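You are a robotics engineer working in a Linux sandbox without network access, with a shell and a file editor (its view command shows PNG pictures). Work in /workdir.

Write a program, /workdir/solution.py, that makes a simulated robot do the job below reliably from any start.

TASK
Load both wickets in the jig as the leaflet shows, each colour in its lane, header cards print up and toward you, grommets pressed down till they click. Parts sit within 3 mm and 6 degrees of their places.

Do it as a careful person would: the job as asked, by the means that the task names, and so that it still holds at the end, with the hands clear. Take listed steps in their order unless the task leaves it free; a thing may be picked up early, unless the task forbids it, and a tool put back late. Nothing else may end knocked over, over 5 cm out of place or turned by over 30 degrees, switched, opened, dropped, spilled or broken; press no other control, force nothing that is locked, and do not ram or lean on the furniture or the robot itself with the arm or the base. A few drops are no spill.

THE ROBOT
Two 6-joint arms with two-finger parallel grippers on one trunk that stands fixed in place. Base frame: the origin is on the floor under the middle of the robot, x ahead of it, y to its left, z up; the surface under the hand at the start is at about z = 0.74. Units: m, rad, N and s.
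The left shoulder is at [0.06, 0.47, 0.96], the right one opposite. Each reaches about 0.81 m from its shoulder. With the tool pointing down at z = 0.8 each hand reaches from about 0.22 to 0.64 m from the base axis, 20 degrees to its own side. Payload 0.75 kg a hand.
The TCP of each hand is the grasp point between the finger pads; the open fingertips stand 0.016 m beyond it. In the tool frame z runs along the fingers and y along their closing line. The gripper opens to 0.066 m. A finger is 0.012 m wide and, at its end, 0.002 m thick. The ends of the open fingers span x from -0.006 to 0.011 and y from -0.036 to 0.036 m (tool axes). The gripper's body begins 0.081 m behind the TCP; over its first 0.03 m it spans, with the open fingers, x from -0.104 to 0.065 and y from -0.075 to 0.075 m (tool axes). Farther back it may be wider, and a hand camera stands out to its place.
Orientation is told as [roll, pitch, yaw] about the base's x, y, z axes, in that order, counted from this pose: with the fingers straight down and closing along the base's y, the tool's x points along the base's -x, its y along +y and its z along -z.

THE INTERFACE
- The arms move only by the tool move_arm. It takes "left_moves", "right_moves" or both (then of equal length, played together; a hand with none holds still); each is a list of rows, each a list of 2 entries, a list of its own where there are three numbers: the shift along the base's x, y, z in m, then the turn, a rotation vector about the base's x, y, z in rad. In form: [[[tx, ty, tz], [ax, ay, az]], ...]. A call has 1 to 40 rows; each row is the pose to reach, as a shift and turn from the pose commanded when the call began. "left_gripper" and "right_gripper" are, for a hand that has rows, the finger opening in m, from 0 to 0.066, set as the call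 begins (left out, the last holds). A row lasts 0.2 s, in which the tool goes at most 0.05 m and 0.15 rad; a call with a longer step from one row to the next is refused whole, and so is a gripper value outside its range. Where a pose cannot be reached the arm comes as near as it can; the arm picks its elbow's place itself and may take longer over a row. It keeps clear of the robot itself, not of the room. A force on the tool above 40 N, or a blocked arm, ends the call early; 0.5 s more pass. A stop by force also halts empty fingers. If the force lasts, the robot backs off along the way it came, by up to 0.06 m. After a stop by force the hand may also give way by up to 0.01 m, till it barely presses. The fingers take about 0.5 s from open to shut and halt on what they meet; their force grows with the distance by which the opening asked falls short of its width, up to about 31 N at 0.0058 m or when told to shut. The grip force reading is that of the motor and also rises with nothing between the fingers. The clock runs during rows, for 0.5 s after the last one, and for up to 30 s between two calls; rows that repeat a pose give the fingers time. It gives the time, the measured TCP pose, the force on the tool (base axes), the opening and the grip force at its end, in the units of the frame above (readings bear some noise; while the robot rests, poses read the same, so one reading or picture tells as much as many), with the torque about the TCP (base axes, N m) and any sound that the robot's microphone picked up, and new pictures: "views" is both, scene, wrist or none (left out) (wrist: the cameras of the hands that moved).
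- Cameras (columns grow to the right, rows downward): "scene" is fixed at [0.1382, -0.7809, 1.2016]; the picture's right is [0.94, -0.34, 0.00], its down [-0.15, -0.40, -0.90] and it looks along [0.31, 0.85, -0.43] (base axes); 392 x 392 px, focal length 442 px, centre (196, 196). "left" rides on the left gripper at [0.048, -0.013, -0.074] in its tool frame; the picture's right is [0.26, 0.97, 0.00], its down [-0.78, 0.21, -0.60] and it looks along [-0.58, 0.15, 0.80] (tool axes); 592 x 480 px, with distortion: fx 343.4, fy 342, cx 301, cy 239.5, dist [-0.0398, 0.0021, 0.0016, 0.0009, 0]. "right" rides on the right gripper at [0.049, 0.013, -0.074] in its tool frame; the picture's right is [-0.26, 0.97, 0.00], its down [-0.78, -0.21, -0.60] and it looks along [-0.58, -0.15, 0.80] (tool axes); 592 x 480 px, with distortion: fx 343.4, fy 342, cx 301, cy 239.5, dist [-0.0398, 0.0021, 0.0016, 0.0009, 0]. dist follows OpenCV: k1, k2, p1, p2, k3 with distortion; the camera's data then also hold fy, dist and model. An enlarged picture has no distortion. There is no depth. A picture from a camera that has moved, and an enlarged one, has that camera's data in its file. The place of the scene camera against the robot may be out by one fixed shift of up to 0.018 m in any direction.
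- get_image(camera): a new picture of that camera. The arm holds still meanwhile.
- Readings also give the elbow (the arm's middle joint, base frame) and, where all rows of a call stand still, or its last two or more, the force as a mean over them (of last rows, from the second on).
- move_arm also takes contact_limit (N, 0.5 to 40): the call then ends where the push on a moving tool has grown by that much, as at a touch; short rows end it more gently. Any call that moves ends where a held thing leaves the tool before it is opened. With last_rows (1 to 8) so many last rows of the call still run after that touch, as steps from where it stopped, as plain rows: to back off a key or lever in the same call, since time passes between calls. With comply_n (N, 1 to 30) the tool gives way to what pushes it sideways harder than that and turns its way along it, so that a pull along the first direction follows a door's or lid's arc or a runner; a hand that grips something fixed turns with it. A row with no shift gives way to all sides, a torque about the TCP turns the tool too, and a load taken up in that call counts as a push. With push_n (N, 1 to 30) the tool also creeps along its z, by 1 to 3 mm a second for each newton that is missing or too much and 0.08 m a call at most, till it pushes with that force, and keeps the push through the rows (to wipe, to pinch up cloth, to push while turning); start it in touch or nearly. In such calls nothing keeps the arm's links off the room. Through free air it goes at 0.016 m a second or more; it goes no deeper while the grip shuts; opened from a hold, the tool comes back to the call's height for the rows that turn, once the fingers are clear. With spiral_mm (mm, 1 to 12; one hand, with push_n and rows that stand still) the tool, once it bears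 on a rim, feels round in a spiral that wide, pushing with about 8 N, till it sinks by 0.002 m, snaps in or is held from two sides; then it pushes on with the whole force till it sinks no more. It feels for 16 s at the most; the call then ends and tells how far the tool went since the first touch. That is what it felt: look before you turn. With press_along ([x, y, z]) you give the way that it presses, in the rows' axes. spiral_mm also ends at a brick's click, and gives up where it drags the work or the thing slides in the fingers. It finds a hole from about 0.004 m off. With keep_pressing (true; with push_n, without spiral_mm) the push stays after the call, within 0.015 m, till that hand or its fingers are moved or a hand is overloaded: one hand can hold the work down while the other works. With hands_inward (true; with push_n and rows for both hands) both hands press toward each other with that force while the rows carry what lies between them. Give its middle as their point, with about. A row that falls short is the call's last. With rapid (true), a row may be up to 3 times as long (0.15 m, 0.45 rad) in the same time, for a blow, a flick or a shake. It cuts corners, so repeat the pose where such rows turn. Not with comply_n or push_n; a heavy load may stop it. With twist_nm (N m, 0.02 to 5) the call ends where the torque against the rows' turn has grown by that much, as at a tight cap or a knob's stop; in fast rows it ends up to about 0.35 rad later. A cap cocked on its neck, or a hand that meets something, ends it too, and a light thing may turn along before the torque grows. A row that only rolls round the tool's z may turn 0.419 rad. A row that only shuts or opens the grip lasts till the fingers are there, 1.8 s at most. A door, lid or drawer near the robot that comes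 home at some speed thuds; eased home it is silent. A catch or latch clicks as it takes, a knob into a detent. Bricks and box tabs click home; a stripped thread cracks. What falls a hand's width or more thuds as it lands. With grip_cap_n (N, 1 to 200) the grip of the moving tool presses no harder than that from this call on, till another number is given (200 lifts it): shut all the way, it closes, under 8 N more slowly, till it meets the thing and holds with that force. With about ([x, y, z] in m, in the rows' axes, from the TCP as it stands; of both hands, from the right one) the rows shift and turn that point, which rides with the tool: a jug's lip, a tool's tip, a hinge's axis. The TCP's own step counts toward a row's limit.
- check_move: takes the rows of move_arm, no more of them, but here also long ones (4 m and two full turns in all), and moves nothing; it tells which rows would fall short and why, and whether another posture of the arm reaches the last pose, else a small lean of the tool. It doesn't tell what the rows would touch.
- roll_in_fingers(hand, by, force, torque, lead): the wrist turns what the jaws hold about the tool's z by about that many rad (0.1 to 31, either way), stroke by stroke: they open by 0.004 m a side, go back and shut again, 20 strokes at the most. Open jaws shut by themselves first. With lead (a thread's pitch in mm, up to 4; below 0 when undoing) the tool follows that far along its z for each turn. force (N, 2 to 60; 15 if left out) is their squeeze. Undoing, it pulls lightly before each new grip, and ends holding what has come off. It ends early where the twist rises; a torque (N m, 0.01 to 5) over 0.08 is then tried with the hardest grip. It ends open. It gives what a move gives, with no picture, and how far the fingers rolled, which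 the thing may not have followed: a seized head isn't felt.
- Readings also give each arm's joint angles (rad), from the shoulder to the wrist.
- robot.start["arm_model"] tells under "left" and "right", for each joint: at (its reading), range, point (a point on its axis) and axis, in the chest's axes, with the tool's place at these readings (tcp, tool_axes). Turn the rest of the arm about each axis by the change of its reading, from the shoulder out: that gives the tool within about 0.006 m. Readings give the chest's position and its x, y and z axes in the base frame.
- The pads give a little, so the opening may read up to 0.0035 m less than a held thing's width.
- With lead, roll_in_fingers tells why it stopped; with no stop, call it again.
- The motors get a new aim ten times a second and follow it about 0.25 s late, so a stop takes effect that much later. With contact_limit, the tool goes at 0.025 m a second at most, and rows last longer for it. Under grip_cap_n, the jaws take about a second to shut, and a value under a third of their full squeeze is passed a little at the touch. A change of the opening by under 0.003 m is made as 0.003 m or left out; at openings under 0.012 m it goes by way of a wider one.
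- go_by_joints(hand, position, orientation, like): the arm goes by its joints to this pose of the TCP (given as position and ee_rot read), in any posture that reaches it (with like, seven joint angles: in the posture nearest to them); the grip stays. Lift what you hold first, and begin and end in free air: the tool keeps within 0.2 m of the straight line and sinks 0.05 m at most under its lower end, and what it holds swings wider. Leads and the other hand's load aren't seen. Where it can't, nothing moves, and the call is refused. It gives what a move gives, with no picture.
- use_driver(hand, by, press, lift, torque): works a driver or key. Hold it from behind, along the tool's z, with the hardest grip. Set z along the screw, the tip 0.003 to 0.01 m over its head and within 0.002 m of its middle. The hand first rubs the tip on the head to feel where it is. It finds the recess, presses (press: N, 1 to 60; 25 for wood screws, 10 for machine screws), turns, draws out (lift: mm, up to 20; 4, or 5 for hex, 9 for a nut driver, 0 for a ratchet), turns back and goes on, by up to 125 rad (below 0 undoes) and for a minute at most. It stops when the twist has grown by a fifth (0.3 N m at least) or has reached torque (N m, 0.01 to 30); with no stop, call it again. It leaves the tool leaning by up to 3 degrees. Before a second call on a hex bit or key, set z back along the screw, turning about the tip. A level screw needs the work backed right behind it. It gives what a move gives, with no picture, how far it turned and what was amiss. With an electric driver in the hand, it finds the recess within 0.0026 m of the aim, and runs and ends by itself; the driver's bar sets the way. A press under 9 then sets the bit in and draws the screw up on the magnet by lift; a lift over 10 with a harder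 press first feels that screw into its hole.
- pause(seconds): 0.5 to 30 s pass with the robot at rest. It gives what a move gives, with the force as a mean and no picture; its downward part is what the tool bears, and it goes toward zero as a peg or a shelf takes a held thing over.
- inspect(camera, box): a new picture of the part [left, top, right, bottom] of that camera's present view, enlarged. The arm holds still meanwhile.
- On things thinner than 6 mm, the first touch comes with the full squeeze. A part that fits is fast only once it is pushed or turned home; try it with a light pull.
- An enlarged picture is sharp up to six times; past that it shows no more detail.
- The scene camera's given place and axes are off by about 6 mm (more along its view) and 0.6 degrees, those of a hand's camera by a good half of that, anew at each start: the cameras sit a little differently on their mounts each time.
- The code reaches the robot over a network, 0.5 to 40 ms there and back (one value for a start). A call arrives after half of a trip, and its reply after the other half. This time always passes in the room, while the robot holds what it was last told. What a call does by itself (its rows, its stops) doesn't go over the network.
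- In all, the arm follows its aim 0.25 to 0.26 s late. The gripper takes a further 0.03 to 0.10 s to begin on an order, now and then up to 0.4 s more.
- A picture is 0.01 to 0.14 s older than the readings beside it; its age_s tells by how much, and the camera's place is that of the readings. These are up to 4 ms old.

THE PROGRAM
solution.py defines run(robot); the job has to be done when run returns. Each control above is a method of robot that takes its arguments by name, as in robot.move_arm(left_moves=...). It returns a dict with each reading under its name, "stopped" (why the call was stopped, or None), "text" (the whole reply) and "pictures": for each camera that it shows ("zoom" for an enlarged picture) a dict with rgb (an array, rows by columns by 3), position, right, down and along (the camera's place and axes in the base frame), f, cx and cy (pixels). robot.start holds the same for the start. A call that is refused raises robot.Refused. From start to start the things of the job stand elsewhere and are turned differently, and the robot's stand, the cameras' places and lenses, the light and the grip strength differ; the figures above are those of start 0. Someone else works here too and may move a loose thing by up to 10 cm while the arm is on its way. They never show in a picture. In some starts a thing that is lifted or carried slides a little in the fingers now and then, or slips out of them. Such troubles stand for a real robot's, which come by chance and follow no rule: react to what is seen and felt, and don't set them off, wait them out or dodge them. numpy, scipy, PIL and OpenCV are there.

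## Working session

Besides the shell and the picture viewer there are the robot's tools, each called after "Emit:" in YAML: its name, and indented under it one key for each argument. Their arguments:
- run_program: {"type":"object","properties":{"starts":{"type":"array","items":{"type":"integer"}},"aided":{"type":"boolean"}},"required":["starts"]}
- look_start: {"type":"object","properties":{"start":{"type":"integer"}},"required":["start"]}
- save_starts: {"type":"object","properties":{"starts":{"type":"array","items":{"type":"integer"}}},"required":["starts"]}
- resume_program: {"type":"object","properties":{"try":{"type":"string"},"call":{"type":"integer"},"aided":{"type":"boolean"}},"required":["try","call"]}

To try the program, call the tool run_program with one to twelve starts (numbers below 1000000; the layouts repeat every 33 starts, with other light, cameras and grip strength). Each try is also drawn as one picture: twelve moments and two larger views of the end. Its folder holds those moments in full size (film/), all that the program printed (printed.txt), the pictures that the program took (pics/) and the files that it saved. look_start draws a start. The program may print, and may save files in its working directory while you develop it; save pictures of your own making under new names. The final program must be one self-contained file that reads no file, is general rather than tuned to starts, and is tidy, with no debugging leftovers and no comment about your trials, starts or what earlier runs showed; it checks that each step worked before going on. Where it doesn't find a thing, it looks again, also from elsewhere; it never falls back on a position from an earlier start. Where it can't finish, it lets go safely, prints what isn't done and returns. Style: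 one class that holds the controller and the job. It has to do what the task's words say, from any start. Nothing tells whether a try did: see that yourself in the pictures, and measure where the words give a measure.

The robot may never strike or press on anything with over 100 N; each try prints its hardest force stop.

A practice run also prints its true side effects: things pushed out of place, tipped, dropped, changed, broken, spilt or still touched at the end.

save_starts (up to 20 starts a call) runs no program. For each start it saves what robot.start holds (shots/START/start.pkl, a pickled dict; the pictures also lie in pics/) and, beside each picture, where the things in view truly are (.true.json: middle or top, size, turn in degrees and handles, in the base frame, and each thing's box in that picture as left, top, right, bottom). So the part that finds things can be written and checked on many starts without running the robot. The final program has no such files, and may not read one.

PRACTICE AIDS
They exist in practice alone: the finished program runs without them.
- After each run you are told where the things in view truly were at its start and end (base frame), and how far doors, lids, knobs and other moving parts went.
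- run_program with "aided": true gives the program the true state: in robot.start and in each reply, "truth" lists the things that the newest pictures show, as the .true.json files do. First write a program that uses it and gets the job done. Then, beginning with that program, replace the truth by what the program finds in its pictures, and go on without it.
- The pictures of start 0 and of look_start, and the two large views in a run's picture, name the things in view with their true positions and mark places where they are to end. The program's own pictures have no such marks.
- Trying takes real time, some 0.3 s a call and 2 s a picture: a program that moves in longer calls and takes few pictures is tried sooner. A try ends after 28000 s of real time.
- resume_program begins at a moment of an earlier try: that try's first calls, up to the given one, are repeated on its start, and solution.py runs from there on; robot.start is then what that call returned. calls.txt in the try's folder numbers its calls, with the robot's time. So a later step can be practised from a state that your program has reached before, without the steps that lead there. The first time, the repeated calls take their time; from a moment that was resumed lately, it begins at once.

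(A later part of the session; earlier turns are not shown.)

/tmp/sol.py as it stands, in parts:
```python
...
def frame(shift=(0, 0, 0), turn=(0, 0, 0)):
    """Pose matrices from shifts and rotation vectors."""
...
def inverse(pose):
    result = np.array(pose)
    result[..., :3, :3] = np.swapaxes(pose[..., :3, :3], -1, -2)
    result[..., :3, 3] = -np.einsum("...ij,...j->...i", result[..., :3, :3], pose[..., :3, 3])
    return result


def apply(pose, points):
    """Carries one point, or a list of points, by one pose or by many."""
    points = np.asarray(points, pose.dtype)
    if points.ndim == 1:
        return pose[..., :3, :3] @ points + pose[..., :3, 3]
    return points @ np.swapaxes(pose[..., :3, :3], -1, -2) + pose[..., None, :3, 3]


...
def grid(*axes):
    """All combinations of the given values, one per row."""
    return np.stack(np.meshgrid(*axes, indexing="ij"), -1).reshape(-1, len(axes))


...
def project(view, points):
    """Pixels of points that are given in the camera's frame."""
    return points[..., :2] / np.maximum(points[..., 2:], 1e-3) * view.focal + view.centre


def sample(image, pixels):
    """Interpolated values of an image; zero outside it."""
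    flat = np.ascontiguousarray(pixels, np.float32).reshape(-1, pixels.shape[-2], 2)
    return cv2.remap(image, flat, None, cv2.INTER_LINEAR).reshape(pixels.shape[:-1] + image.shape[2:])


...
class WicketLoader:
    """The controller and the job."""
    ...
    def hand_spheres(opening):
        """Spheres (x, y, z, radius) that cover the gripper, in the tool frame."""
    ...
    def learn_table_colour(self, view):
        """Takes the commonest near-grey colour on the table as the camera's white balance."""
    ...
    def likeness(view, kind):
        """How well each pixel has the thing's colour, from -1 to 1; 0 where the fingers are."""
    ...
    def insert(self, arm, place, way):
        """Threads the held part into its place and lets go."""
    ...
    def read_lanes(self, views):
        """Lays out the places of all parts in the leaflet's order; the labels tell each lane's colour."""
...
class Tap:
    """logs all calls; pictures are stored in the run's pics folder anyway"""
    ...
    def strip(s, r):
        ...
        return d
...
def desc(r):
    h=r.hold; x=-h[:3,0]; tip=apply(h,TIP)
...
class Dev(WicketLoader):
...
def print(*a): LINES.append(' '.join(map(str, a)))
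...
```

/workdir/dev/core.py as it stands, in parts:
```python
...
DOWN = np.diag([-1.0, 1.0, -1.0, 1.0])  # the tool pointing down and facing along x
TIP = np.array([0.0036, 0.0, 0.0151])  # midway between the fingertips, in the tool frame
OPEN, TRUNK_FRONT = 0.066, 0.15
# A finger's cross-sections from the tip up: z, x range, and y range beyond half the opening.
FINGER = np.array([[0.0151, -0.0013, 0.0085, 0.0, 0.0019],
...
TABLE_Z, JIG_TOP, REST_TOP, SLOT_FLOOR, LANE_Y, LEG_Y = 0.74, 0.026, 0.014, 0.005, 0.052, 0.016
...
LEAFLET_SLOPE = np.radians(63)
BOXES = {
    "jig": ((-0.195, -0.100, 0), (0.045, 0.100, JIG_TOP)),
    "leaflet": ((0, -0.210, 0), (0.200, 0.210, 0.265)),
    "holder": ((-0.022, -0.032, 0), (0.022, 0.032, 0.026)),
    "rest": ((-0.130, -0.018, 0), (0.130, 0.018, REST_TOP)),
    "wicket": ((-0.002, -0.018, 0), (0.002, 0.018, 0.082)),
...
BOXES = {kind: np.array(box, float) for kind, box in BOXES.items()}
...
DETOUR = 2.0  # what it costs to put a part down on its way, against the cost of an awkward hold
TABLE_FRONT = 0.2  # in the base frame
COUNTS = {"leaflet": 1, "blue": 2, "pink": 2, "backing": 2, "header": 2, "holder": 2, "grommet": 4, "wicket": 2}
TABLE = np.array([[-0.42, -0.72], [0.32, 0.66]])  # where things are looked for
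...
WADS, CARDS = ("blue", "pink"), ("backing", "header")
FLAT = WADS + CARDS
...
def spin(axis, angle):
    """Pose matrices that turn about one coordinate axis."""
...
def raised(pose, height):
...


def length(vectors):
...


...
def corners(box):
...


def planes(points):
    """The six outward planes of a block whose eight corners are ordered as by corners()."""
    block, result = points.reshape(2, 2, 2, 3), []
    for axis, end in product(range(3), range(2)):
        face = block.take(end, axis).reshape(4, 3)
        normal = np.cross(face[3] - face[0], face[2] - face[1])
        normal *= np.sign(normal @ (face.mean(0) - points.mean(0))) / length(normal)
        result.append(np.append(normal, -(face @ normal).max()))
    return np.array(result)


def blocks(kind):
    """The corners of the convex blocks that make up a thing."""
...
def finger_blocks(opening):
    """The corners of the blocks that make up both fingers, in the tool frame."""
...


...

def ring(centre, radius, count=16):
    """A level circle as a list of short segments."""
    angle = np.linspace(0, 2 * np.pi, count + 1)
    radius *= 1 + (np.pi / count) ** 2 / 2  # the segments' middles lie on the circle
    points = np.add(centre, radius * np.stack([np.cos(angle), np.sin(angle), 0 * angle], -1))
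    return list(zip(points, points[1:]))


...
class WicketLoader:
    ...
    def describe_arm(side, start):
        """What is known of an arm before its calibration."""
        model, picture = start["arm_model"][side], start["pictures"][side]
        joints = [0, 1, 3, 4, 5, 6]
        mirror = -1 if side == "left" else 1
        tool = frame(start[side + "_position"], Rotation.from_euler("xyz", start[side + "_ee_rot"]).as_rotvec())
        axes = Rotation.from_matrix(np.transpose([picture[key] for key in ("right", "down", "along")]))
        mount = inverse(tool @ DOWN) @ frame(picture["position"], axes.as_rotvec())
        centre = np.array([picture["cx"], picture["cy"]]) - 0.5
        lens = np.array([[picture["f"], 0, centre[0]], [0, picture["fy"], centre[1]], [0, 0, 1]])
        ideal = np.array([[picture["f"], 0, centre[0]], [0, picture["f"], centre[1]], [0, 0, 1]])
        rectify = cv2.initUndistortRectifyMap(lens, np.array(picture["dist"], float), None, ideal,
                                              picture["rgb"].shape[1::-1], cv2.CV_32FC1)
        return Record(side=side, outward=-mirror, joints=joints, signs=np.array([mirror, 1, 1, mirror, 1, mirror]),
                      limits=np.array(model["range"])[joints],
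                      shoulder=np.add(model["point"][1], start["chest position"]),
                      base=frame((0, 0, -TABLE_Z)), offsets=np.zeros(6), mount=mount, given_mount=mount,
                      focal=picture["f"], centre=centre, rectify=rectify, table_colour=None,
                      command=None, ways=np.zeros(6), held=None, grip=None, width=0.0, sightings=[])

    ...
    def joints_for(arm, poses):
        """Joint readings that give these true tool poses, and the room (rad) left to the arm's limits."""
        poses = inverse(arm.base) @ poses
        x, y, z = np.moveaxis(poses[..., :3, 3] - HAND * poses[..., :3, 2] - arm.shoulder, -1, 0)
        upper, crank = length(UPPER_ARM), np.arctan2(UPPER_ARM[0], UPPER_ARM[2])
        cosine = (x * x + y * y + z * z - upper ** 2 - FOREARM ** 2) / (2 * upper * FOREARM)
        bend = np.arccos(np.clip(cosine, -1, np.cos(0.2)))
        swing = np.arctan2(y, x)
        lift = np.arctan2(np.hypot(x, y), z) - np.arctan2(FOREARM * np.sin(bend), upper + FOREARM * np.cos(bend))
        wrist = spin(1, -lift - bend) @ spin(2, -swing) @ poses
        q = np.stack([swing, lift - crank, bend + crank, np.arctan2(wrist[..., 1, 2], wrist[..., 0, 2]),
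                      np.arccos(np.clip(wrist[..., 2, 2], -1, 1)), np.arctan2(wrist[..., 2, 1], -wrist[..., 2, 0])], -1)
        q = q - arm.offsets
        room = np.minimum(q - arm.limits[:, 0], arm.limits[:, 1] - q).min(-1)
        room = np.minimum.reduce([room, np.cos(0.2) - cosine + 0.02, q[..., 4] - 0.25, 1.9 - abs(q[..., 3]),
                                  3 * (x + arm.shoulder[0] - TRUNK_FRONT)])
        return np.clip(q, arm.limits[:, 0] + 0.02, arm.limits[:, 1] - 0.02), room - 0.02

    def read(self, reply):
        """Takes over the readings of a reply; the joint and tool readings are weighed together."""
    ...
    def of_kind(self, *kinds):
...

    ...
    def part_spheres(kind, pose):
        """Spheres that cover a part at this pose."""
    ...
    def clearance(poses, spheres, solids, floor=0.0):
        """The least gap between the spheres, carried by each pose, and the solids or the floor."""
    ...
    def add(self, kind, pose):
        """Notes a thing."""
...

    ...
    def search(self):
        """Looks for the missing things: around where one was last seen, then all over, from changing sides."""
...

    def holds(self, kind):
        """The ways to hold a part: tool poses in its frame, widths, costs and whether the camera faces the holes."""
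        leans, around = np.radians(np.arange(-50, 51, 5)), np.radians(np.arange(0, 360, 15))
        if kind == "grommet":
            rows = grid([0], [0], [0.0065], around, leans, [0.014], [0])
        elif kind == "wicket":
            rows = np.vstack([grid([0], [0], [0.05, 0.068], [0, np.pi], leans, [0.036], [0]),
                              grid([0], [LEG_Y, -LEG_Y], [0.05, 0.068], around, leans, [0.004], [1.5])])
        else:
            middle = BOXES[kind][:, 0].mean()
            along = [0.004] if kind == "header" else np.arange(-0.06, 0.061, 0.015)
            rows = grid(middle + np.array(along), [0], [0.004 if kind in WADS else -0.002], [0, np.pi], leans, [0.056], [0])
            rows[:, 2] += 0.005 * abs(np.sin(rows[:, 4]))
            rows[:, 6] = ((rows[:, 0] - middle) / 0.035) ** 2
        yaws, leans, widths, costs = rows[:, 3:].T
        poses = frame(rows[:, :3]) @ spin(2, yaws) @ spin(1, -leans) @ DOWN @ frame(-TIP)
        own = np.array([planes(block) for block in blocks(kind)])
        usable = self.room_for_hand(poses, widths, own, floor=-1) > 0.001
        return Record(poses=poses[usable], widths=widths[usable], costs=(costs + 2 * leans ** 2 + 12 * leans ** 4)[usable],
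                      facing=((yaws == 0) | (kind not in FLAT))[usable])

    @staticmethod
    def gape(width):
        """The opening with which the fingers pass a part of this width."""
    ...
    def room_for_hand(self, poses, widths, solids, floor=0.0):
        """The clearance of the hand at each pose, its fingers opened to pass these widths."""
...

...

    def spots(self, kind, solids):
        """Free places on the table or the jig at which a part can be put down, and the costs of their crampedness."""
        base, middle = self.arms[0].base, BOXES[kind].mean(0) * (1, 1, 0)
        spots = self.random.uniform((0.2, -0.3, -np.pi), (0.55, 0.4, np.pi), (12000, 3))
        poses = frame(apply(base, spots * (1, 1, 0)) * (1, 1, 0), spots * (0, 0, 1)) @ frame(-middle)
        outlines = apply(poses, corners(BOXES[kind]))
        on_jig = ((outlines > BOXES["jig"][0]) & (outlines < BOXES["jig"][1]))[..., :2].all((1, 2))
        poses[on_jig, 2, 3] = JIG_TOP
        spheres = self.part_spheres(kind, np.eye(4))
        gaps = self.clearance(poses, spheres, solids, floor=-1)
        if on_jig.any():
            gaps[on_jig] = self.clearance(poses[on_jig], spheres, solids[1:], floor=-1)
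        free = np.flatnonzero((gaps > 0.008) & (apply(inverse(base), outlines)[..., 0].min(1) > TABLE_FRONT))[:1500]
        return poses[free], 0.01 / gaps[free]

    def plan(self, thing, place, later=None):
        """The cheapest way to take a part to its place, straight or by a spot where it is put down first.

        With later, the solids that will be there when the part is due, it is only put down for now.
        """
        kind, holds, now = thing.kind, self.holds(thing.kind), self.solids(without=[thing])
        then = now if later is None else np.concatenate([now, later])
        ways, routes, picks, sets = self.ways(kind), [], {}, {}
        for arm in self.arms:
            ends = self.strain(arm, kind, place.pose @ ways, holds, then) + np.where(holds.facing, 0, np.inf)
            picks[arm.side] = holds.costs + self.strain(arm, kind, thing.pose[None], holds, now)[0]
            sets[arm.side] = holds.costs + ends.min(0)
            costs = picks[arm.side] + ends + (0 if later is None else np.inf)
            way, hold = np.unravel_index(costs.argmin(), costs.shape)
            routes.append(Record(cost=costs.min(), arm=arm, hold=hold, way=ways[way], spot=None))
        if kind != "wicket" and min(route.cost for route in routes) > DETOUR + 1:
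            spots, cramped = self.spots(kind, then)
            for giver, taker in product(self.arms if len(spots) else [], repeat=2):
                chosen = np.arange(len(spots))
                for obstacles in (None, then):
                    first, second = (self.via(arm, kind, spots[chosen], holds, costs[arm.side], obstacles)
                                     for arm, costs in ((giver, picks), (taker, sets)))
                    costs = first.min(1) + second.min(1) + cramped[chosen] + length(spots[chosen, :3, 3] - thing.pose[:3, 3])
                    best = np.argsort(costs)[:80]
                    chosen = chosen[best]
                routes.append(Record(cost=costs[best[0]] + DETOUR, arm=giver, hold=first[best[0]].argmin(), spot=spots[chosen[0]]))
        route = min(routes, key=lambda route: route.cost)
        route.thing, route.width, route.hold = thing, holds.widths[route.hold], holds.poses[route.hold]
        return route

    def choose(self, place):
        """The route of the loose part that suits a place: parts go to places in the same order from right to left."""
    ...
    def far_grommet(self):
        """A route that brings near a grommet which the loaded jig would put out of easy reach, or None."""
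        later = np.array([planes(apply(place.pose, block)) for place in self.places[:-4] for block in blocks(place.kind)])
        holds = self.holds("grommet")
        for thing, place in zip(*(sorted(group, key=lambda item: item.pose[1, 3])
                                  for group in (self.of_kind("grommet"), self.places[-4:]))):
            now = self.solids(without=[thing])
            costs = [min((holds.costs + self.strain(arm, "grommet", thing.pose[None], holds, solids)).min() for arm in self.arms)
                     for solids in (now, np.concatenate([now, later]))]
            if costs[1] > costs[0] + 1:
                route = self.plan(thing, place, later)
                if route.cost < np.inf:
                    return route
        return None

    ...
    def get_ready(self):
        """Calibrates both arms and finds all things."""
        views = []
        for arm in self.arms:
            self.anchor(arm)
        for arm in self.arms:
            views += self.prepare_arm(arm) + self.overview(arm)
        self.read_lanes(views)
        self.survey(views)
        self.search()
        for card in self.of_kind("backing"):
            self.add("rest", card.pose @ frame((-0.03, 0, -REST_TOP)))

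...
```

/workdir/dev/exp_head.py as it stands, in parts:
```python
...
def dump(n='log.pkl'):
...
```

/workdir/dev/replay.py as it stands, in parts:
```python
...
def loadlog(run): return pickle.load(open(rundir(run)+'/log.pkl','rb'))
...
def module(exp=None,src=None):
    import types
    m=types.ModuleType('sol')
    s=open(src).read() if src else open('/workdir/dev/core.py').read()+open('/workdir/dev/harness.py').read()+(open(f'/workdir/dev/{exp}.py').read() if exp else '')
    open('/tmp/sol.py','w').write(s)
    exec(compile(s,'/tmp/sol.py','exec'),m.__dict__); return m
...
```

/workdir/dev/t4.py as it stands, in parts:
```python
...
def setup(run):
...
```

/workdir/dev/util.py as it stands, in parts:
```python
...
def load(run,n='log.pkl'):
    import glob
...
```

```bash
cd /workdir && cat > dev/t18.py <<'E'
import sys,json; sys.path.insert(0,'/workdir/dev')
from replay import *
m=module(); out={}
for s in range(33):
    st=pickle.load(open(f'shots/{s}/start.pkl','rb')); p=st['pictures']['scene']
    R=np.eye(4); R[:3,:3]=np.transpose([p[k] for k in ('right','down','along')]); R[:3,3]=np.array(p['position'])-(0,0,.74)
    arm=m.Record(table_colour=None,base=m.frame((0,0,-.74)))
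    v=m.Record(arm=arm,image=cv2.GaussianBlur(p['rgb'].astype('f4'),(0,0),.7),focal=p['f'],centre=np.array([p['cx'],p['cy']])-.5,camera=R,free=np.ones(p['rgb'].shape[:2],'f4'))
    job=m.WicketLoader.__new__(m.WicketLoader); job.things=[]; job.random=np.random.default_rng(0); job.learn_table_colour(v)
    L=job.likeness(v,'jig'); best=[]
    for x in (.43,.48,.53,.58):
        for y in (-.05,0,.05,.1,.15,.2):
            g=m.grid(np.arange(-.2,.05,.01),np.arange(-.105,.106,.01),[.026])+(x,y,0)
            best.append((m.sample(L,m.project(v,m.apply(m.inverse(R),g))[None]).mean(),x,y))
    b=sorted(best)[::-1]; out[s]=b[0][1:]
    print('%d:(%.2f,%.2f) %.2f/%.2f'%(s,*b[0][1:],b[0][0],b[1][0]),end='  ')
json.dump(out,open('dev/jigs.json','w'))
E
python dev/t18.py; grep -h "leaflet" -r runs/014_start*/printed.txt | head -3; python - <<'E'
import sys; sys.path.insert(0,'/workdir/dev')
from t4 import *
for s in (2,3,4,9,16,32):
    job,views,T=setup('014_start%d'%s); job.read_lanes(views); job.survey_=None
    print(s,m.inverse(job.arms[0].base)[:2,3].round(2)*100,job.lanes[0].y,[(k[1],T[k]['yaw']) for k in T if k[0]=='leaflet'])
E
```

```text
0:(0.48,0.00) 0.73/0.52  1:(0.48,0.10) 0.56/0.39  2:(0.48,0.10) -0.39/-0.46  3:(0.48,0.10) 0.32/0.21  4:(0.48,-0.05) 0.08/0.04  5:(0.48,0.00) -0.33/-0.36  6:(0.48,0.10) 0.56/0.39  7:(0.53,0.05) 0.09/0.07  8:(0.53,0.00) -0.01/-0.04  9:(0.53,-0.05) -0.33/-0.45  10:(0.53,0.05) -0.44/-0.47  11:(0.48,0.05) 0.42/0.21  12:(0.53,0.00) -0.17/-0.17  13:(0.48,0.15) 0.22/0.08  14:(0.53,0.15) -0.13/-0.14  15:(0.48,0.00) 0.28/0.17  16:(0.53,0.00) 0.01/-0.00  17:(0.48,0.10) -0.12/-0.13  18:(0.48,0.10) 0.06/0.01  19:(0.48,-0.05) 0.23/0.16  20:(0.48,-0.05) 0.45/0.28  21:(0.53,0.15) -0.64/-0.69  22:(0.53,0.10) -0.24/-0.24  23:(0.53,0.05) -0.40/-0.41  24:(0.48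,0.10) -0.35/-0.44  25:(0.48,-0.05) -0.05/-0.09  26:(0.48,0.05) -0.23/-0.29  27:(0.48,0.05) -0.27/-0.29  28:(0.48,0.10) -0.42/-0.43  29:(0.48,0.05) 0.43/0.37  30:(0.53,0.10) 0.72/0.60  31:(0.48,0.10) -0.39/-0.49  32:(0.53,0.15) 0.63/0.56  2 [47. 10.] 0.052 [((0.752, 0.153, 0.873), -88.0)]
3 [48. 15.] 0.052 [((0.733, 0.172, 0.873), -96.0)]
4 [ 47. -11.] 0.052 [((0.725, -0.068, 0.873), -82.0)]
9 [54. -5.] 0.052 [((0.8, -0.133, 0.873), -91.0)]
16 [52. -0.] 0.052 [((0.801, 0.006, 0.873), -86.0)]
32 [53. 15.] 0.052 [((0.776, 0.126, 0.873), -84.0)]
```

```bash
cd /workdir && cp dev/core.py dev/core_v1.py && python - <<'E'
import re
s=open('dev/core.py').read()
def rep(a,b,n=1):
    global s
    assert s.count(a)>=1,a
    assert n!=1 or s.count(a)==1,('many',a)
    s=s.replace(a,b)
def method(name,new):
    """replace a whole method (with its decorator)"""
    global s
    m=re.search(r'(    @staticmethod\n)?    def %s\(.*?\n(?=\n    (def |@|# ---)|\n\ndef )'%name,s,re.S)
    assert m,name
    s=s[:m.start()]+new.strip('\n')+'\n'+s[m.end():] if new else s[:m.start()]+s[m.end()+1:]
open('dev/ed.py','w').write('''import re
s=open('/workdir/dev/core.py').read()
def rep(a,b,n=1):
    global s
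    assert s.count(a)>=1,a
    assert n!=1 or s.count(a)==1,('many',a)
    s=s.replace(a,b)
def method(name,new):
    global s
    m=re.search(r'(    @staticmethod\\n)?    def %s\\(.*?\\n(?=\\n    (def |@|# ---)|\\n\\ndef )'%name,s,re.S)
    assert m,name
    s=s[:m.start()]+new.strip('\\n')+'\\n'+s[m.end():] if new else s[:m.start()]+s[m.end()+1:]
def save():
    compile(s,'core','exec'); open('/workdir/dev/core.py','w').write(s); print(len(s.splitlines()),'lines')
''')
E
cat > /tmp/p1.py <<'E'
import sys; sys.path.insert(0,'/workdir/dev')
from ed import *
rep('''OPEN, TRUNK_FRONT = 0.066, 0.15
''','''OPEN, TRUNK_FRONT, MOST_BEND, MOST_LEAN = 0.066, 0.15, 2.35, 0.92
''')
rep('''BOXES = {
''','''BOXES = {
    "pedestal": ((-0.200, -0.800, 0), (0.190, 0.800, 0.105)),  # the robot's own, which the hands must keep off
''')
rep('''TABLE_FRONT = 0.2  # in the base frame
''','')
rep('''                                  3 * (x + arm.shoulder[0] - TRUNK_FRONT)])''','''                                  MOST_BEND - q[..., 2], 3 * (x + arm.shoulder[0] - TRUNK_FRONT)])''')
rep('''def ring(centre''','''def ground(spots, solids):
    """The height of the table, or of the highest solid, at each spot."""
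    heights = np.zeros(spots.shape[:-1])
    for solid in solids:
        up = solid[:, 2] > -1e-9
        levels = -(spots[..., :2] @ solid[:, :2].T + solid[:, 3]) / np.where(up, np.maximum(solid[:, 2], 1e-9), solid[:, 2])
        top, bottom = levels[..., up].min(-1), levels[..., ~up].max(-1)
        heights = np.where(top > bottom, np.maximum(heights, top), heights)
    return heights


def ring(centre''')
rep('''def planes(points):''','''def middle_of(kind, pose):
    return apply(pose, BOXES[kind].mean(0))


def seats(kind):
    """The ways in which a part can rest on a level top, its middle over the origin: upright first, if it can."""
    turns = spin(1, np.array({"wicket": [np.pi / 2], "grommet": [0, np.pi / 2]}.get(kind, [0.0])))
    points = apply(turns, corners(BOXES[kind]))
    return frame(-np.column_stack([points.mean(1)[:, :2], points[..., 2].min(1)])) @ turns


def planes(points):''')
rep('''held=None, grip=None, width=0.0, sightings=[])''','''held=None, grip=None, width=0.0, sightings=[], shunned=[])''')
method('holds','''
    def holds(self, kind):
        """The ways to hold a part: tool poses in its frame, widths, costs and whether the camera faces the holes."""
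        leans, around = np.radians(np.arange(-50, 51, 5)), np.radians(np.arange(0, 360, 15))
        if kind == "grommet":
            rows = grid([0], [0], [0.0065], around, leans, [0.014], [0])
        elif kind == "wicket":
            wide = np.radians(np.arange(-110, 111, 5))
            rows = np.vstack([grid([0], [0], [0.052, 0.07], [0, np.pi], wide, [0.036], [0]),
                              grid([0], [LEG_Y, -LEG_Y], [0.052, 0.07], around, leans, [0.004], [1.5])])
        else:
            middle = BOXES[kind][:, 0].mean()
            along = [0.004] if kind == "header" else np.arange(-0.06, 0.061, 0.015)
            rows = grid(middle + np.array(along), [0], [0.004 if kind in WADS else -0.002], [0, np.pi], leans, [0.056], [0])
            rows[:, 2] += 0.005 * abs(np.sin(rows[:, 4]))
            rows[:, 6] = ((rows[:, 0] - middle) / 0.035) ** 2
        yaws, leans, widths, costs = rows[:, 3:].T
        poses = frame(rows[:, :3]) @ spin(2, yaws) @ spin(1, -leans) @ DOWN @ frame((0, 0, 0.002 * (kind == "wicket")) - TIP)
        own = np.array([planes(block) for block in blocks(kind)])
        usable = self.room_for_hand(poses, widths, own, floor=-1) > 0.001
        return Record(poses=poses[usable], widths=widths[usable], costs=costs[usable],
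                      facing=((yaws == 0) | (kind not in FLAT))[usable])
''')
method('strain','''
    def strain(self, arm, kind, poses, holds, solids=None, care=0.6):
        """The cost of each hold (columns) on a part at each pose (rows); infinite where it can't be had.

        care is the weight of the tool's lean.
        """
        tools = poses[:, None] @ holds.poses
        q, room = self.joints_for(arm, tools)
        leans = np.arccos(np.clip(-tools[..., 2, 2], -1, 1))
        costs = 0.02 / (abs(room) + 0.02) + 0.05 * q[..., 5] ** 2 + 0.4 / q[..., 2] ** 4 + care * (leans ** 2 + 6 * leans ** 4)
        costs += sum(2 * np.exp(-(length(q - shunned) / 0.25) ** 2) for shunned in arm.shunned)
        costs[(room <= 0) | (leans > MOST_LEAN)] = np.inf
        if solids is not None:
            rows, columns = np.nonzero(costs < np.inf)
            tools, widths = tools[rows, columns], holds.widths[columns]
            bottoms = apply(poses, corners(BOXES[kind]))[rows, :, 2].min(-1)
            tips = apply(tools, finger_blocks(0)[0])[..., 2].min(-1)
            tools[:, 2, 3] += np.maximum(bottoms + 0.0015 - tips, 0)
            gaps = np.minimum(*(self.room_for_hand(raised(tools, rise), widths, solids) for rise in (0, 0.02)))
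            reachable = self.joints_for(arm, raised(tools, 0.06))[1] > -0.1
            costs[rows, columns] += np.where((gaps > 0) & reachable, 0.0005 / (gaps + 0.0005), np.inf)
        return costs

    def grasp_for(self, thing, holds, solids):
        """The cheapest of the holds on a part where it lies, with either arm."""
        costs = [holds.costs + self.strain(arm, thing.kind, thing.pose[None], holds, solids)[0] for arm in self.arms]
        arm, hold = np.unravel_index(np.argmin(costs), np.shape(costs))
        return Record(cost=np.min(costs), arm=self.arms[arm], thing=thing, hold=holds.poses[hold], width=holds.widths[hold])
''')
method('spots','''
    def spots(self, kind, solids):
        """Free places on the table or the jig at which a part can be put down, and the costs of their crampedness."""
        seat = seats(kind)[0]
        spots = self.random.uniform((0.2, -0.3, -np.pi), (0.55, 0.4, np.pi), (12000, 3))
        poses = frame(apply(self.arms[0].base, spots * (1, 1, 0)) * (1, 1, 0), spots * (0, 0, 1))
        footing = apply(poses, np.clip(apply(seat, corners(BOXES[kind])), -0.04, 0.04))
        on_jig = ((footing > BOXES["jig"][0]) & (footing < BOXES["jig"][1]))[..., :2].all((1, 2))
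        poses[on_jig, 2, 3] = JIG_TOP
        spheres = self.part_spheres(kind, seat)
        gaps = self.clearance(poses, spheres, solids, floor=-1)
        if on_jig.any():
            gaps[on_jig] = self.clearance(poses[on_jig], spheres, solids[1:], floor=-1)
        free = np.flatnonzero(gaps > 0.008)[:1500]
        return poses[free] @ seat, 0.01 / gaps[free]
''')
rep('''ends = self.strain(arm, kind, place.pose @ ways, holds, then) +''','''ends = self.strain(arm, kind, place.pose @ ways, holds, then, 1.4) +''')
rep('''if kind != "wicket" and min(route.cost''','''if min(route.cost''')
rep('''            costs = [min((holds.costs + self.strain(arm, "grommet", thing.pose[None], holds, solids)).min() for arm in self.arms)
                     for solids in (now, np.concatenate([now, later]))]
            if costs[1] > costs[0] + 1:
''','''            if self.grasp_for(thing, holds, np.concatenate([now, later])).cost > self.grasp_for(thing, holds, now).cost + 0.5:
''')
rep('''        self.read_lanes(views)
''','''        self.add("pedestal", self.arms[0].base @ frame((0, 0, TABLE_Z)))
        self.read_lanes(views)
''')
save()
E
python /tmp/p1.py
cat > dev/dry.py <<'E'
import sys,json,time; sys.path.insert(0,'/workdir/dev')
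from replay import *
m=module()
NAMES={'wire wicket':'wicket','backing card':'backing','header card':'header','blue bag wad':'blue','pink bag wad':'pink','rubber grommet':'grommet','wire holder':'holder'}
J=json.load(open('/workdir/dev/jigs.json')); J.update({'3':(.48,.15),'4':(.48,-.1)})
def world(s):
    st=pickle.load(open(f'/workdir/shots/{s}/start.pkl','rb')); job=m.Dev(m.Tap(m.Record(start=st,Refused=Exception))); job.verbose=False
    T={}
    for c in ['scene','left','right']:
        for t in json.load(open(f'/workdir/shots/{s}/pics/000_{c}.true.json'))['things']: T[(t['name'],tuple(t['centre']))]=t
    x,y=J[str(s)]; base=m.frame((-x,-y,-.74))
    for a in job.arms: a.base=base
    job.add('jig',np.eye(4)); job.add('pedestal',base@m.frame((0,0,.74))); job.add('leaflet',m.frame((.17,0,0)))
    for (n,c),t in T.items():
        k=NAMES.get(n)
        if k and k!='holder': job.add(k,base@m.frame(c,(0,0,np.radians(t['yaw']+90)))@m.frame(-m.BOXES[k].mean(0)))
    for w in job.of_kind('wicket'): job.add('holder',m.raised(w.pose,-.005))
    for card in job.of_kind("backing"): job.add("rest", card.pose @ m.frame((-0.03, 0, -m.REST_TOP)))
    arm=m.Record(table_colour=np.zeros(3,'f4')); job.likeness=lambda v,k:np.zeros((4,4),'f4')
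    job.read_lanes([]); return job
def dry(job):
    out=[]
    while len(job.of_kind('grommet'))>0:
        r=job.far_grommet()
        if not r: break
        out.append('EARLY '+m.desc(r)); r.thing.pose=r.spot
        if len(out)>4: break
    for place in job.places:
        if not [t for t in job.of_kind(place.kind) if not t.placed]: 
            t=job.add(place.kind,place.pose); t.placed=True; place.thing=t; continue
        try:
          for k in range(4):
            r=job.choose(place)
            if r.cost>LIM or r.spot is not None: out.append(m.desc(r))
            if r.spot is None: break
            r.thing.pose=r.spot
          r.thing.pose=place.pose; r.thing.placed=True; place.thing=r.thing
        except m.Trouble as e: out.append('!!'+str(e))
    return out
LIM=4
if __name__=='__main__':
  for s in sys.argv[1:]:
    job=world(int(s)); t=time.time()
    gap=min(job.clearance(th.pose[None],job.part_spheres(th.kind,np.eye(4)),job.solids()[:1],-1)[0] for th in job.things[3:])
    print(s,J[s],'gap%.0f'%(gap*1e3),' | '.join(dry(job)),'%.0fs'%(time.time()-t),flush=True)
E
(python dev/dry.py $(seq 0 16) > /tmp/d1.txt 2>&1 &) ; python dev/dry.py $(seq 17 32) > /tmp/d2.txt 2>&1; sleep 20; cat /tmp/d1.txt /tmp/d2.txt | sed 's/ at(\([-0-9]*\),[-0-9,]*)/@\1/g'
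```

```text
1408 lines
0 [0.48, 0] gap1  6s
1 [0.48, 0.1] gap4 !!no blue can be reached | head r c4.7 y-0 l-5@-1 VIA(-178,-182,0,-42) 9s
2 [0.48, 0.1] gap5 back r c4.2 y-0 l10@-107 | head r c4.7 y-0 l-0@-1 VIA(-161,-171,0,-41) | grom r c6.1 y45 l35@0 VIA(-202,-141,0,59) 10s
3 (0.48, 0.15) gap22 EARLY grom l c4.7 y-165 l25@0 VIA(54,159,0,-171) | back r c6.0 y-0 l-25@-62 VIA(-186,-84,26,-157) | pink r c3.9 y-0 l5@-77 VIA(-92,-168,0,-1) | head r c4.5 y-0 l10@-1 VIA(-188,-190,0,-40) 10s
4 (0.48, -0.1) gap6 head l c4.7 y-0 l-0@-1 VIA(-183,184,0,55) 2s
5 [0.48, 0] gap20 EARLY grom l c5.3 y-150 l30@0 VIA(-13,251,0,180) 8s
6 [0.48, 0.1] gap15 wick r c4.1 y30 l30@1 | back r c4.8 y-0 l-15@-77 VIA(-229,-72,26,-177) | head r c4.7 y-0 l-5@-1 VIA(-191,-188,0,-29) 9s
7 [0.53, 0.05] gap13 head r c4.8 y-0 l35@-1 9s
8 [0.53, 0] gap7 EARLY grom l c7.9 y120 l40@0 VIA(18,281,0,168) | !!no grommet can be reached 8s
9 [0.53, -0.05] gap4 head l c5.2 y-0 l35@-1 6s
10 [0.53, 0.05] gap8 head r c7.5 y-0 l5@-1 VIA(-64,-278,0,80) | head r c4.6 y-0 l35@-1 | grom r c4.5 y-135 l15@0 VIA(-253,-83,0,-136) 6s
11 [0.48, 0.05] gap37 grom l c5.9 y60 l40@0 6s
12 [0.53, 0] gap3 grom r c4.2 y165 l35@0 6s
13 [0.48, 0.15] gap23 back r c6.6 y-0 l25@-77 VIA(-47,-43,26,10) | pink r c3.8 y-0 l5@-77 VIA(-83,-184,0,-6) | head r c4.3 y-0 l5@-1 VIA(-177,-203,0,-33) | grom r c3.6 y165 l15@0 VIA(-188,-179,0,-91) | grom r c3.5 y165 l-0@0 VIA(-193,-187,0,-112) 14s
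14 [0.53, 0.15] gap8 EARLY grom l c6.7 y45 l-35@0 VIA(-250,-53,0,31) | back r c7.2 y180 l-25@-77 VIA(-74,-41,26,13) | pink r c3.9 y-0 l5@-77 VIA(-136,-221,0,-29) | head r c5.3 y-0 l20@-1 VIA(-211,-186,0,-24) 8s
15 [0.48, 0] gap1  6s
16 [0.53, 0] gap7 !!no grommet can be reached 10s
17 [0.48, 0.1] gap17 head r c4.8 y-0 l5@-1 VIA(-156,-184,0,-40) | grom r c5.8 y90 l30@0 VIA(-188,-145,0,49) 9s
18 [0.48, 0.1] gap19 head r c5.3 y-0 l15@-1 VIA(-178,-182,0,-42) 9s
19 [0.48, -0.05] gap3 !!no pink can be reached | grom r c6.2 y165 l40@0 6s
20 [0.48, -0.05] gap28 EARLY grom l c6.2 y120 l35@0 VIA(-243,38,0,109) | EARLY grom l c5.7 y-30 l30@0 VIA(-246,94,0,-113) 5s
21 [0.53, 0.15] gap0 wick r c8.3 y-120 l-40@1 | back r c5.3 y-0 l5@-77 VIA(-245,-346,0,-85) | !!no pink can be reached | head r c5.7 y180 l-25@-1 VIA(-226,-240,0,-73) | grom r c3.7 y120 l-0@0 VIA(-239,-223,0,-50) | !!no grommet can be reached 14s
22 [0.53, 0.1] gap2 wick r c5.6 y30 l35@1 | back r c4.1 y-0 l25@-107 | !!no blue can be reached | head r c5.5 y-0 l10@-1 VIA(-225,-194,0,-59) | grom r c4.6 y105 l15@0 VIA(-239,-173,0,-50) 11s
23 [0.53, 0.05] gap1 pink r c4.2 y-0 l15@-137 | head r c6.0 y-0 l40@-1 | grom r c5.1 y45 l25@0 VIA(-248,28,0,40) 10s
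24 [0.48, 0.1] gap17 head r c4.8 y-0 l5@-1 VIA(-156,-184,0,-40) | grom r c3.6 y90 l10@0 VIA(-197,-158,0,-6) 9s
25 [0.48, -0.05] gap3 EARLY grom r c6.3 y-135 l25@0 VIA(-14,-147,0,133) 4s
26 [0.48, 0.05] gap7  8s
27 [0.48, 0.05] gap-14 grom r c4.0 y105 l35@0 9s
28 [0.48, 0.1] gap17 head r c4.7 y-0 l-0@-1 VIA(-180,-171,0,-41) | grom r c4.1 y120 l15@0 VIA(-195,-161,0,-24) 10s
29 [0.48, 0.05] gap-14 EARLY grom l c4.2 y-165 l20@0 VIA(64,258,0,171) | !!no pink can be reached 9s
30 [0.53, 0.1] gap9 wick r c4.8 y45 l30@1 | back r c4.3 y-0 l25@-107 | head r c5.5 y-0 l5@-1 VIA(-216,-202,0,-54) | grom r c3.7 y165 l-0@0 VIA(-239,-171,0,-121) | grom r c4.1 y165 l5@0 VIA(-237,-166,0,-100) 13s
31 [0.48, 0.1] gap20 wick l c7.4 y-60 l40@1 | head r c4.8 y-0 l5@-1 VIA(-180,-171,0,-41) 9s
32 [0.53, 0.15] gap20 EARLY grom l c5.6 y-150 l30@0 VIA(3,140,0,90) | wick r c8.3 y-120 l-40@1 | back r c4.5 y-0 l-10@-77 VIA(-209,-186,0,-59) | pink r c3.9 y-0 l5@-77 VIA(-136,-221,0,-29) | pink r c3.9 y-0 l-10@-77 VIA(-180,-234,0,-50) | head r c4.3 y-0 l10@-1 VIA(-247,-159,0,29) | grom r c3.9 y120 l5@0 VIA(-228,-210,0,-74) 13s
```

```bash
cd /workdir && python - <<'E'
import json
J=json.load(open('dev/jigs.json')); J['27']=[.48,.1]; J['29']=[.48,.1]; json.dump(J,open('dev/jigs.json','w'))
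E
cat > dev/t19.py <<'E'
from dry import *
for s,pos in ((8,(.609,-.049)),(8,(.627,.049)),(16,(.626,-.022)),(21,(.586,.211))):
    job=world(s); B=m.inverse(job.arms[0].base)
    th=min(job.of_kind('grommet'),key=lambda t:np.linalg.norm((B@t.pose)[:2,3]-pos)); H=job.holds('grommet')
    print(s,pos,th.pose[:2,3])
    for arm in job.arms:
        c=job.strain(arm,'grommet',th.pose[None],H)[0]; ok=np.flatnonzero(c<np.inf)
        if not len(ok): continue
        others=[t for t in job.things if t is not th]; tools=th.pose@H.poses[ok]; sp=job.hand_spheres(.026)
        G=np.array([job.clearance(tools,sp,np.array([m.planes(m.apply(t.pose,b)) for b in m.blocks(t.kind)]),floor=-1) for t in others]+[job.clearance(tools,sp,np.zeros((0,6,4)))])
        names=[t.kind for t in others]+['table']
        for i in np.argsort(-G.min(0))[:4]:
            r=m.Record(hold=H.poses[ok[i]],thing=th,arm=arm,cost=c[ok[i]],spot=None)
            print('   ',m.desc(r),[(names[j],round(G[j,i]*1e3)) for j in np.argsort(G[:,i])[:3]])
E
cd dev && python t19.py
```

```text
8 (0.609, -0.049) [ 0.079 -0.049]
    grom r c3.2 y-165 l30 at(0,0,6) [('wicket', 0), ('jig', 0), ('table', 4)]
    grom r c2.2 y165 l35 at(0,0,7) [('jig', -1), ('wicket', 0), ('table', 4)]
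    grom r c3.4 y150 l45 at(0,0,7) [('jig', -2), ('table', 3), ('wicket', 16)]
    grom r c3.9 y-15 l-30 at(0,0,6) [('jig', -2), ('wicket', -1), ('table', 4)]
8 (0.627, 0.049) [0.097 0.049]
    grom l c3.0 y120 l35 at(0,0,7) [('table', 4), ('jig', 6), ('holder', 17)]
    grom l c2.6 y105 l40 at(0,0,6) [('jig', 4), ('table', 4), ('wicket', 4)]
    grom l c2.4 y135 l40 at(0,0,6) [('jig', 4), ('table', 4), ('wicket', 14)]
    grom l c2.1 y120 l40 at(0,0,6) [('jig', 4), ('table', 4), ('holder', 15)]
16 (0.626, -0.022) [ 0.096 -0.022]
    grom r c3.5 y135 l45 at(0,0,7) [('jig', -2), ('table', 3), ('holder', 13)]
    grom r c2.9 y150 l45 at(0,0,7) [('wicket', -2), ('jig', -2), ('table', 3)]
    grom r c3.5 y135 l50 at(0,0,7) [('jig', -11), ('table', 3), ('holder', 14)]
    grom r c3.3 y-45 l-45 at(0,0,6) [('jig', -13), ('table', 3), ('holder', 15)]
21 (0.586, 0.211) [0.056 0.061]
    grom l c2.4 y180 l-0 at(0,0,7) [('jig', 0), ('table', 6), ('wicket', 12)]
    grom l c1.8 y-0 l-0 at(0,0,7) [('jig', -1), ('table', 6), ('wicket', 11)]
    grom l c2.3 y-165 l-0 at(0,0,7) [('jig', -1), ('table', 6), ('wicket', 11)]
    grom l c0.8 y180 l5 at(0,0,7) [('jig', -2), ('table', 6), ('wicket', 9)]
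```

```bash
cd /workdir && grep -v "stops so far" runs/028_start0/dev.txt | grep -A12 -m1 "lower" | cut -c1-150; python - <<'E'
import sys; sys.path.insert(0,'dev')
from replay import *
for l in loadlog('028_start0')['log']:
    if 'snap' in l[2].get('text',''): print([k for k in l[2] if not k.startswith(('left','right'))], l[2].get('heard')); break
print({l[2].get('heard') for r in ('026_start0','026_start3','025_start16','026_start2') for l in loadlog(r)['log']})
E
```

```text
  [40] lower x9 (-0.1 0.6 1.7) [-5.3, 6.0, 2.6]
  [41] shut 13.0 mm 31 N
  [42] press [ 0.3 67.8 63.5] [2.2, -1.5, 3.4] [ -2. -10.   2.  -0.  -8.   2.]
  [43] press [ 0.8 67.8 63.2] [-0.9, 1.3, 6.7] [-2. -3.  4. -2. -1.  3.]
  [44] press [-0.1 68.  63. ] [-2.0, 1.3, 10.0] [-2.  3.  9. -0. -0.  3.]
  [45] press [-0.8 68.1 62.7] [-2.4, 2.4, 14.3] [-3. 10. 12.  4.  1. -4.]
  [46] press [-1.4 68.5 62.3] [-3.9, 3.3, 16.7] [-2. 16. 17. -0.  1. -5.]
  [47] press [-2.6 69.2 62.9] [6.0, -5.0, 10.4] [-2. -5. 18.  0.  1. -5.]
  [48] TEXT ['heard: snap']
  [48] press [-2.6 70.2 61.4] [-2.5, 2.9, 19.2] [-4. 32. 16.  1.  9. -5.]
  [49] press [-2.8 70.4 61.4] [-3.1, 3.4, 21.9] [-4. 39. 17. -1. 11. -5.]
  [50] press [-3.2 71.  59.3] [0.3, 0.8, 21.8] [-4. 42. 21. -1. 15. -3.]
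  [51] press [-4.2 72.6 57.7] [10.1, -9.6, 15.5] [-5. 18. 23. -3. 14.  0.]
['stopped', 'text', 'time_s', 'chest position', 'chest axes', 'heard', 'truth', 'pictures'] snap
{None}
```

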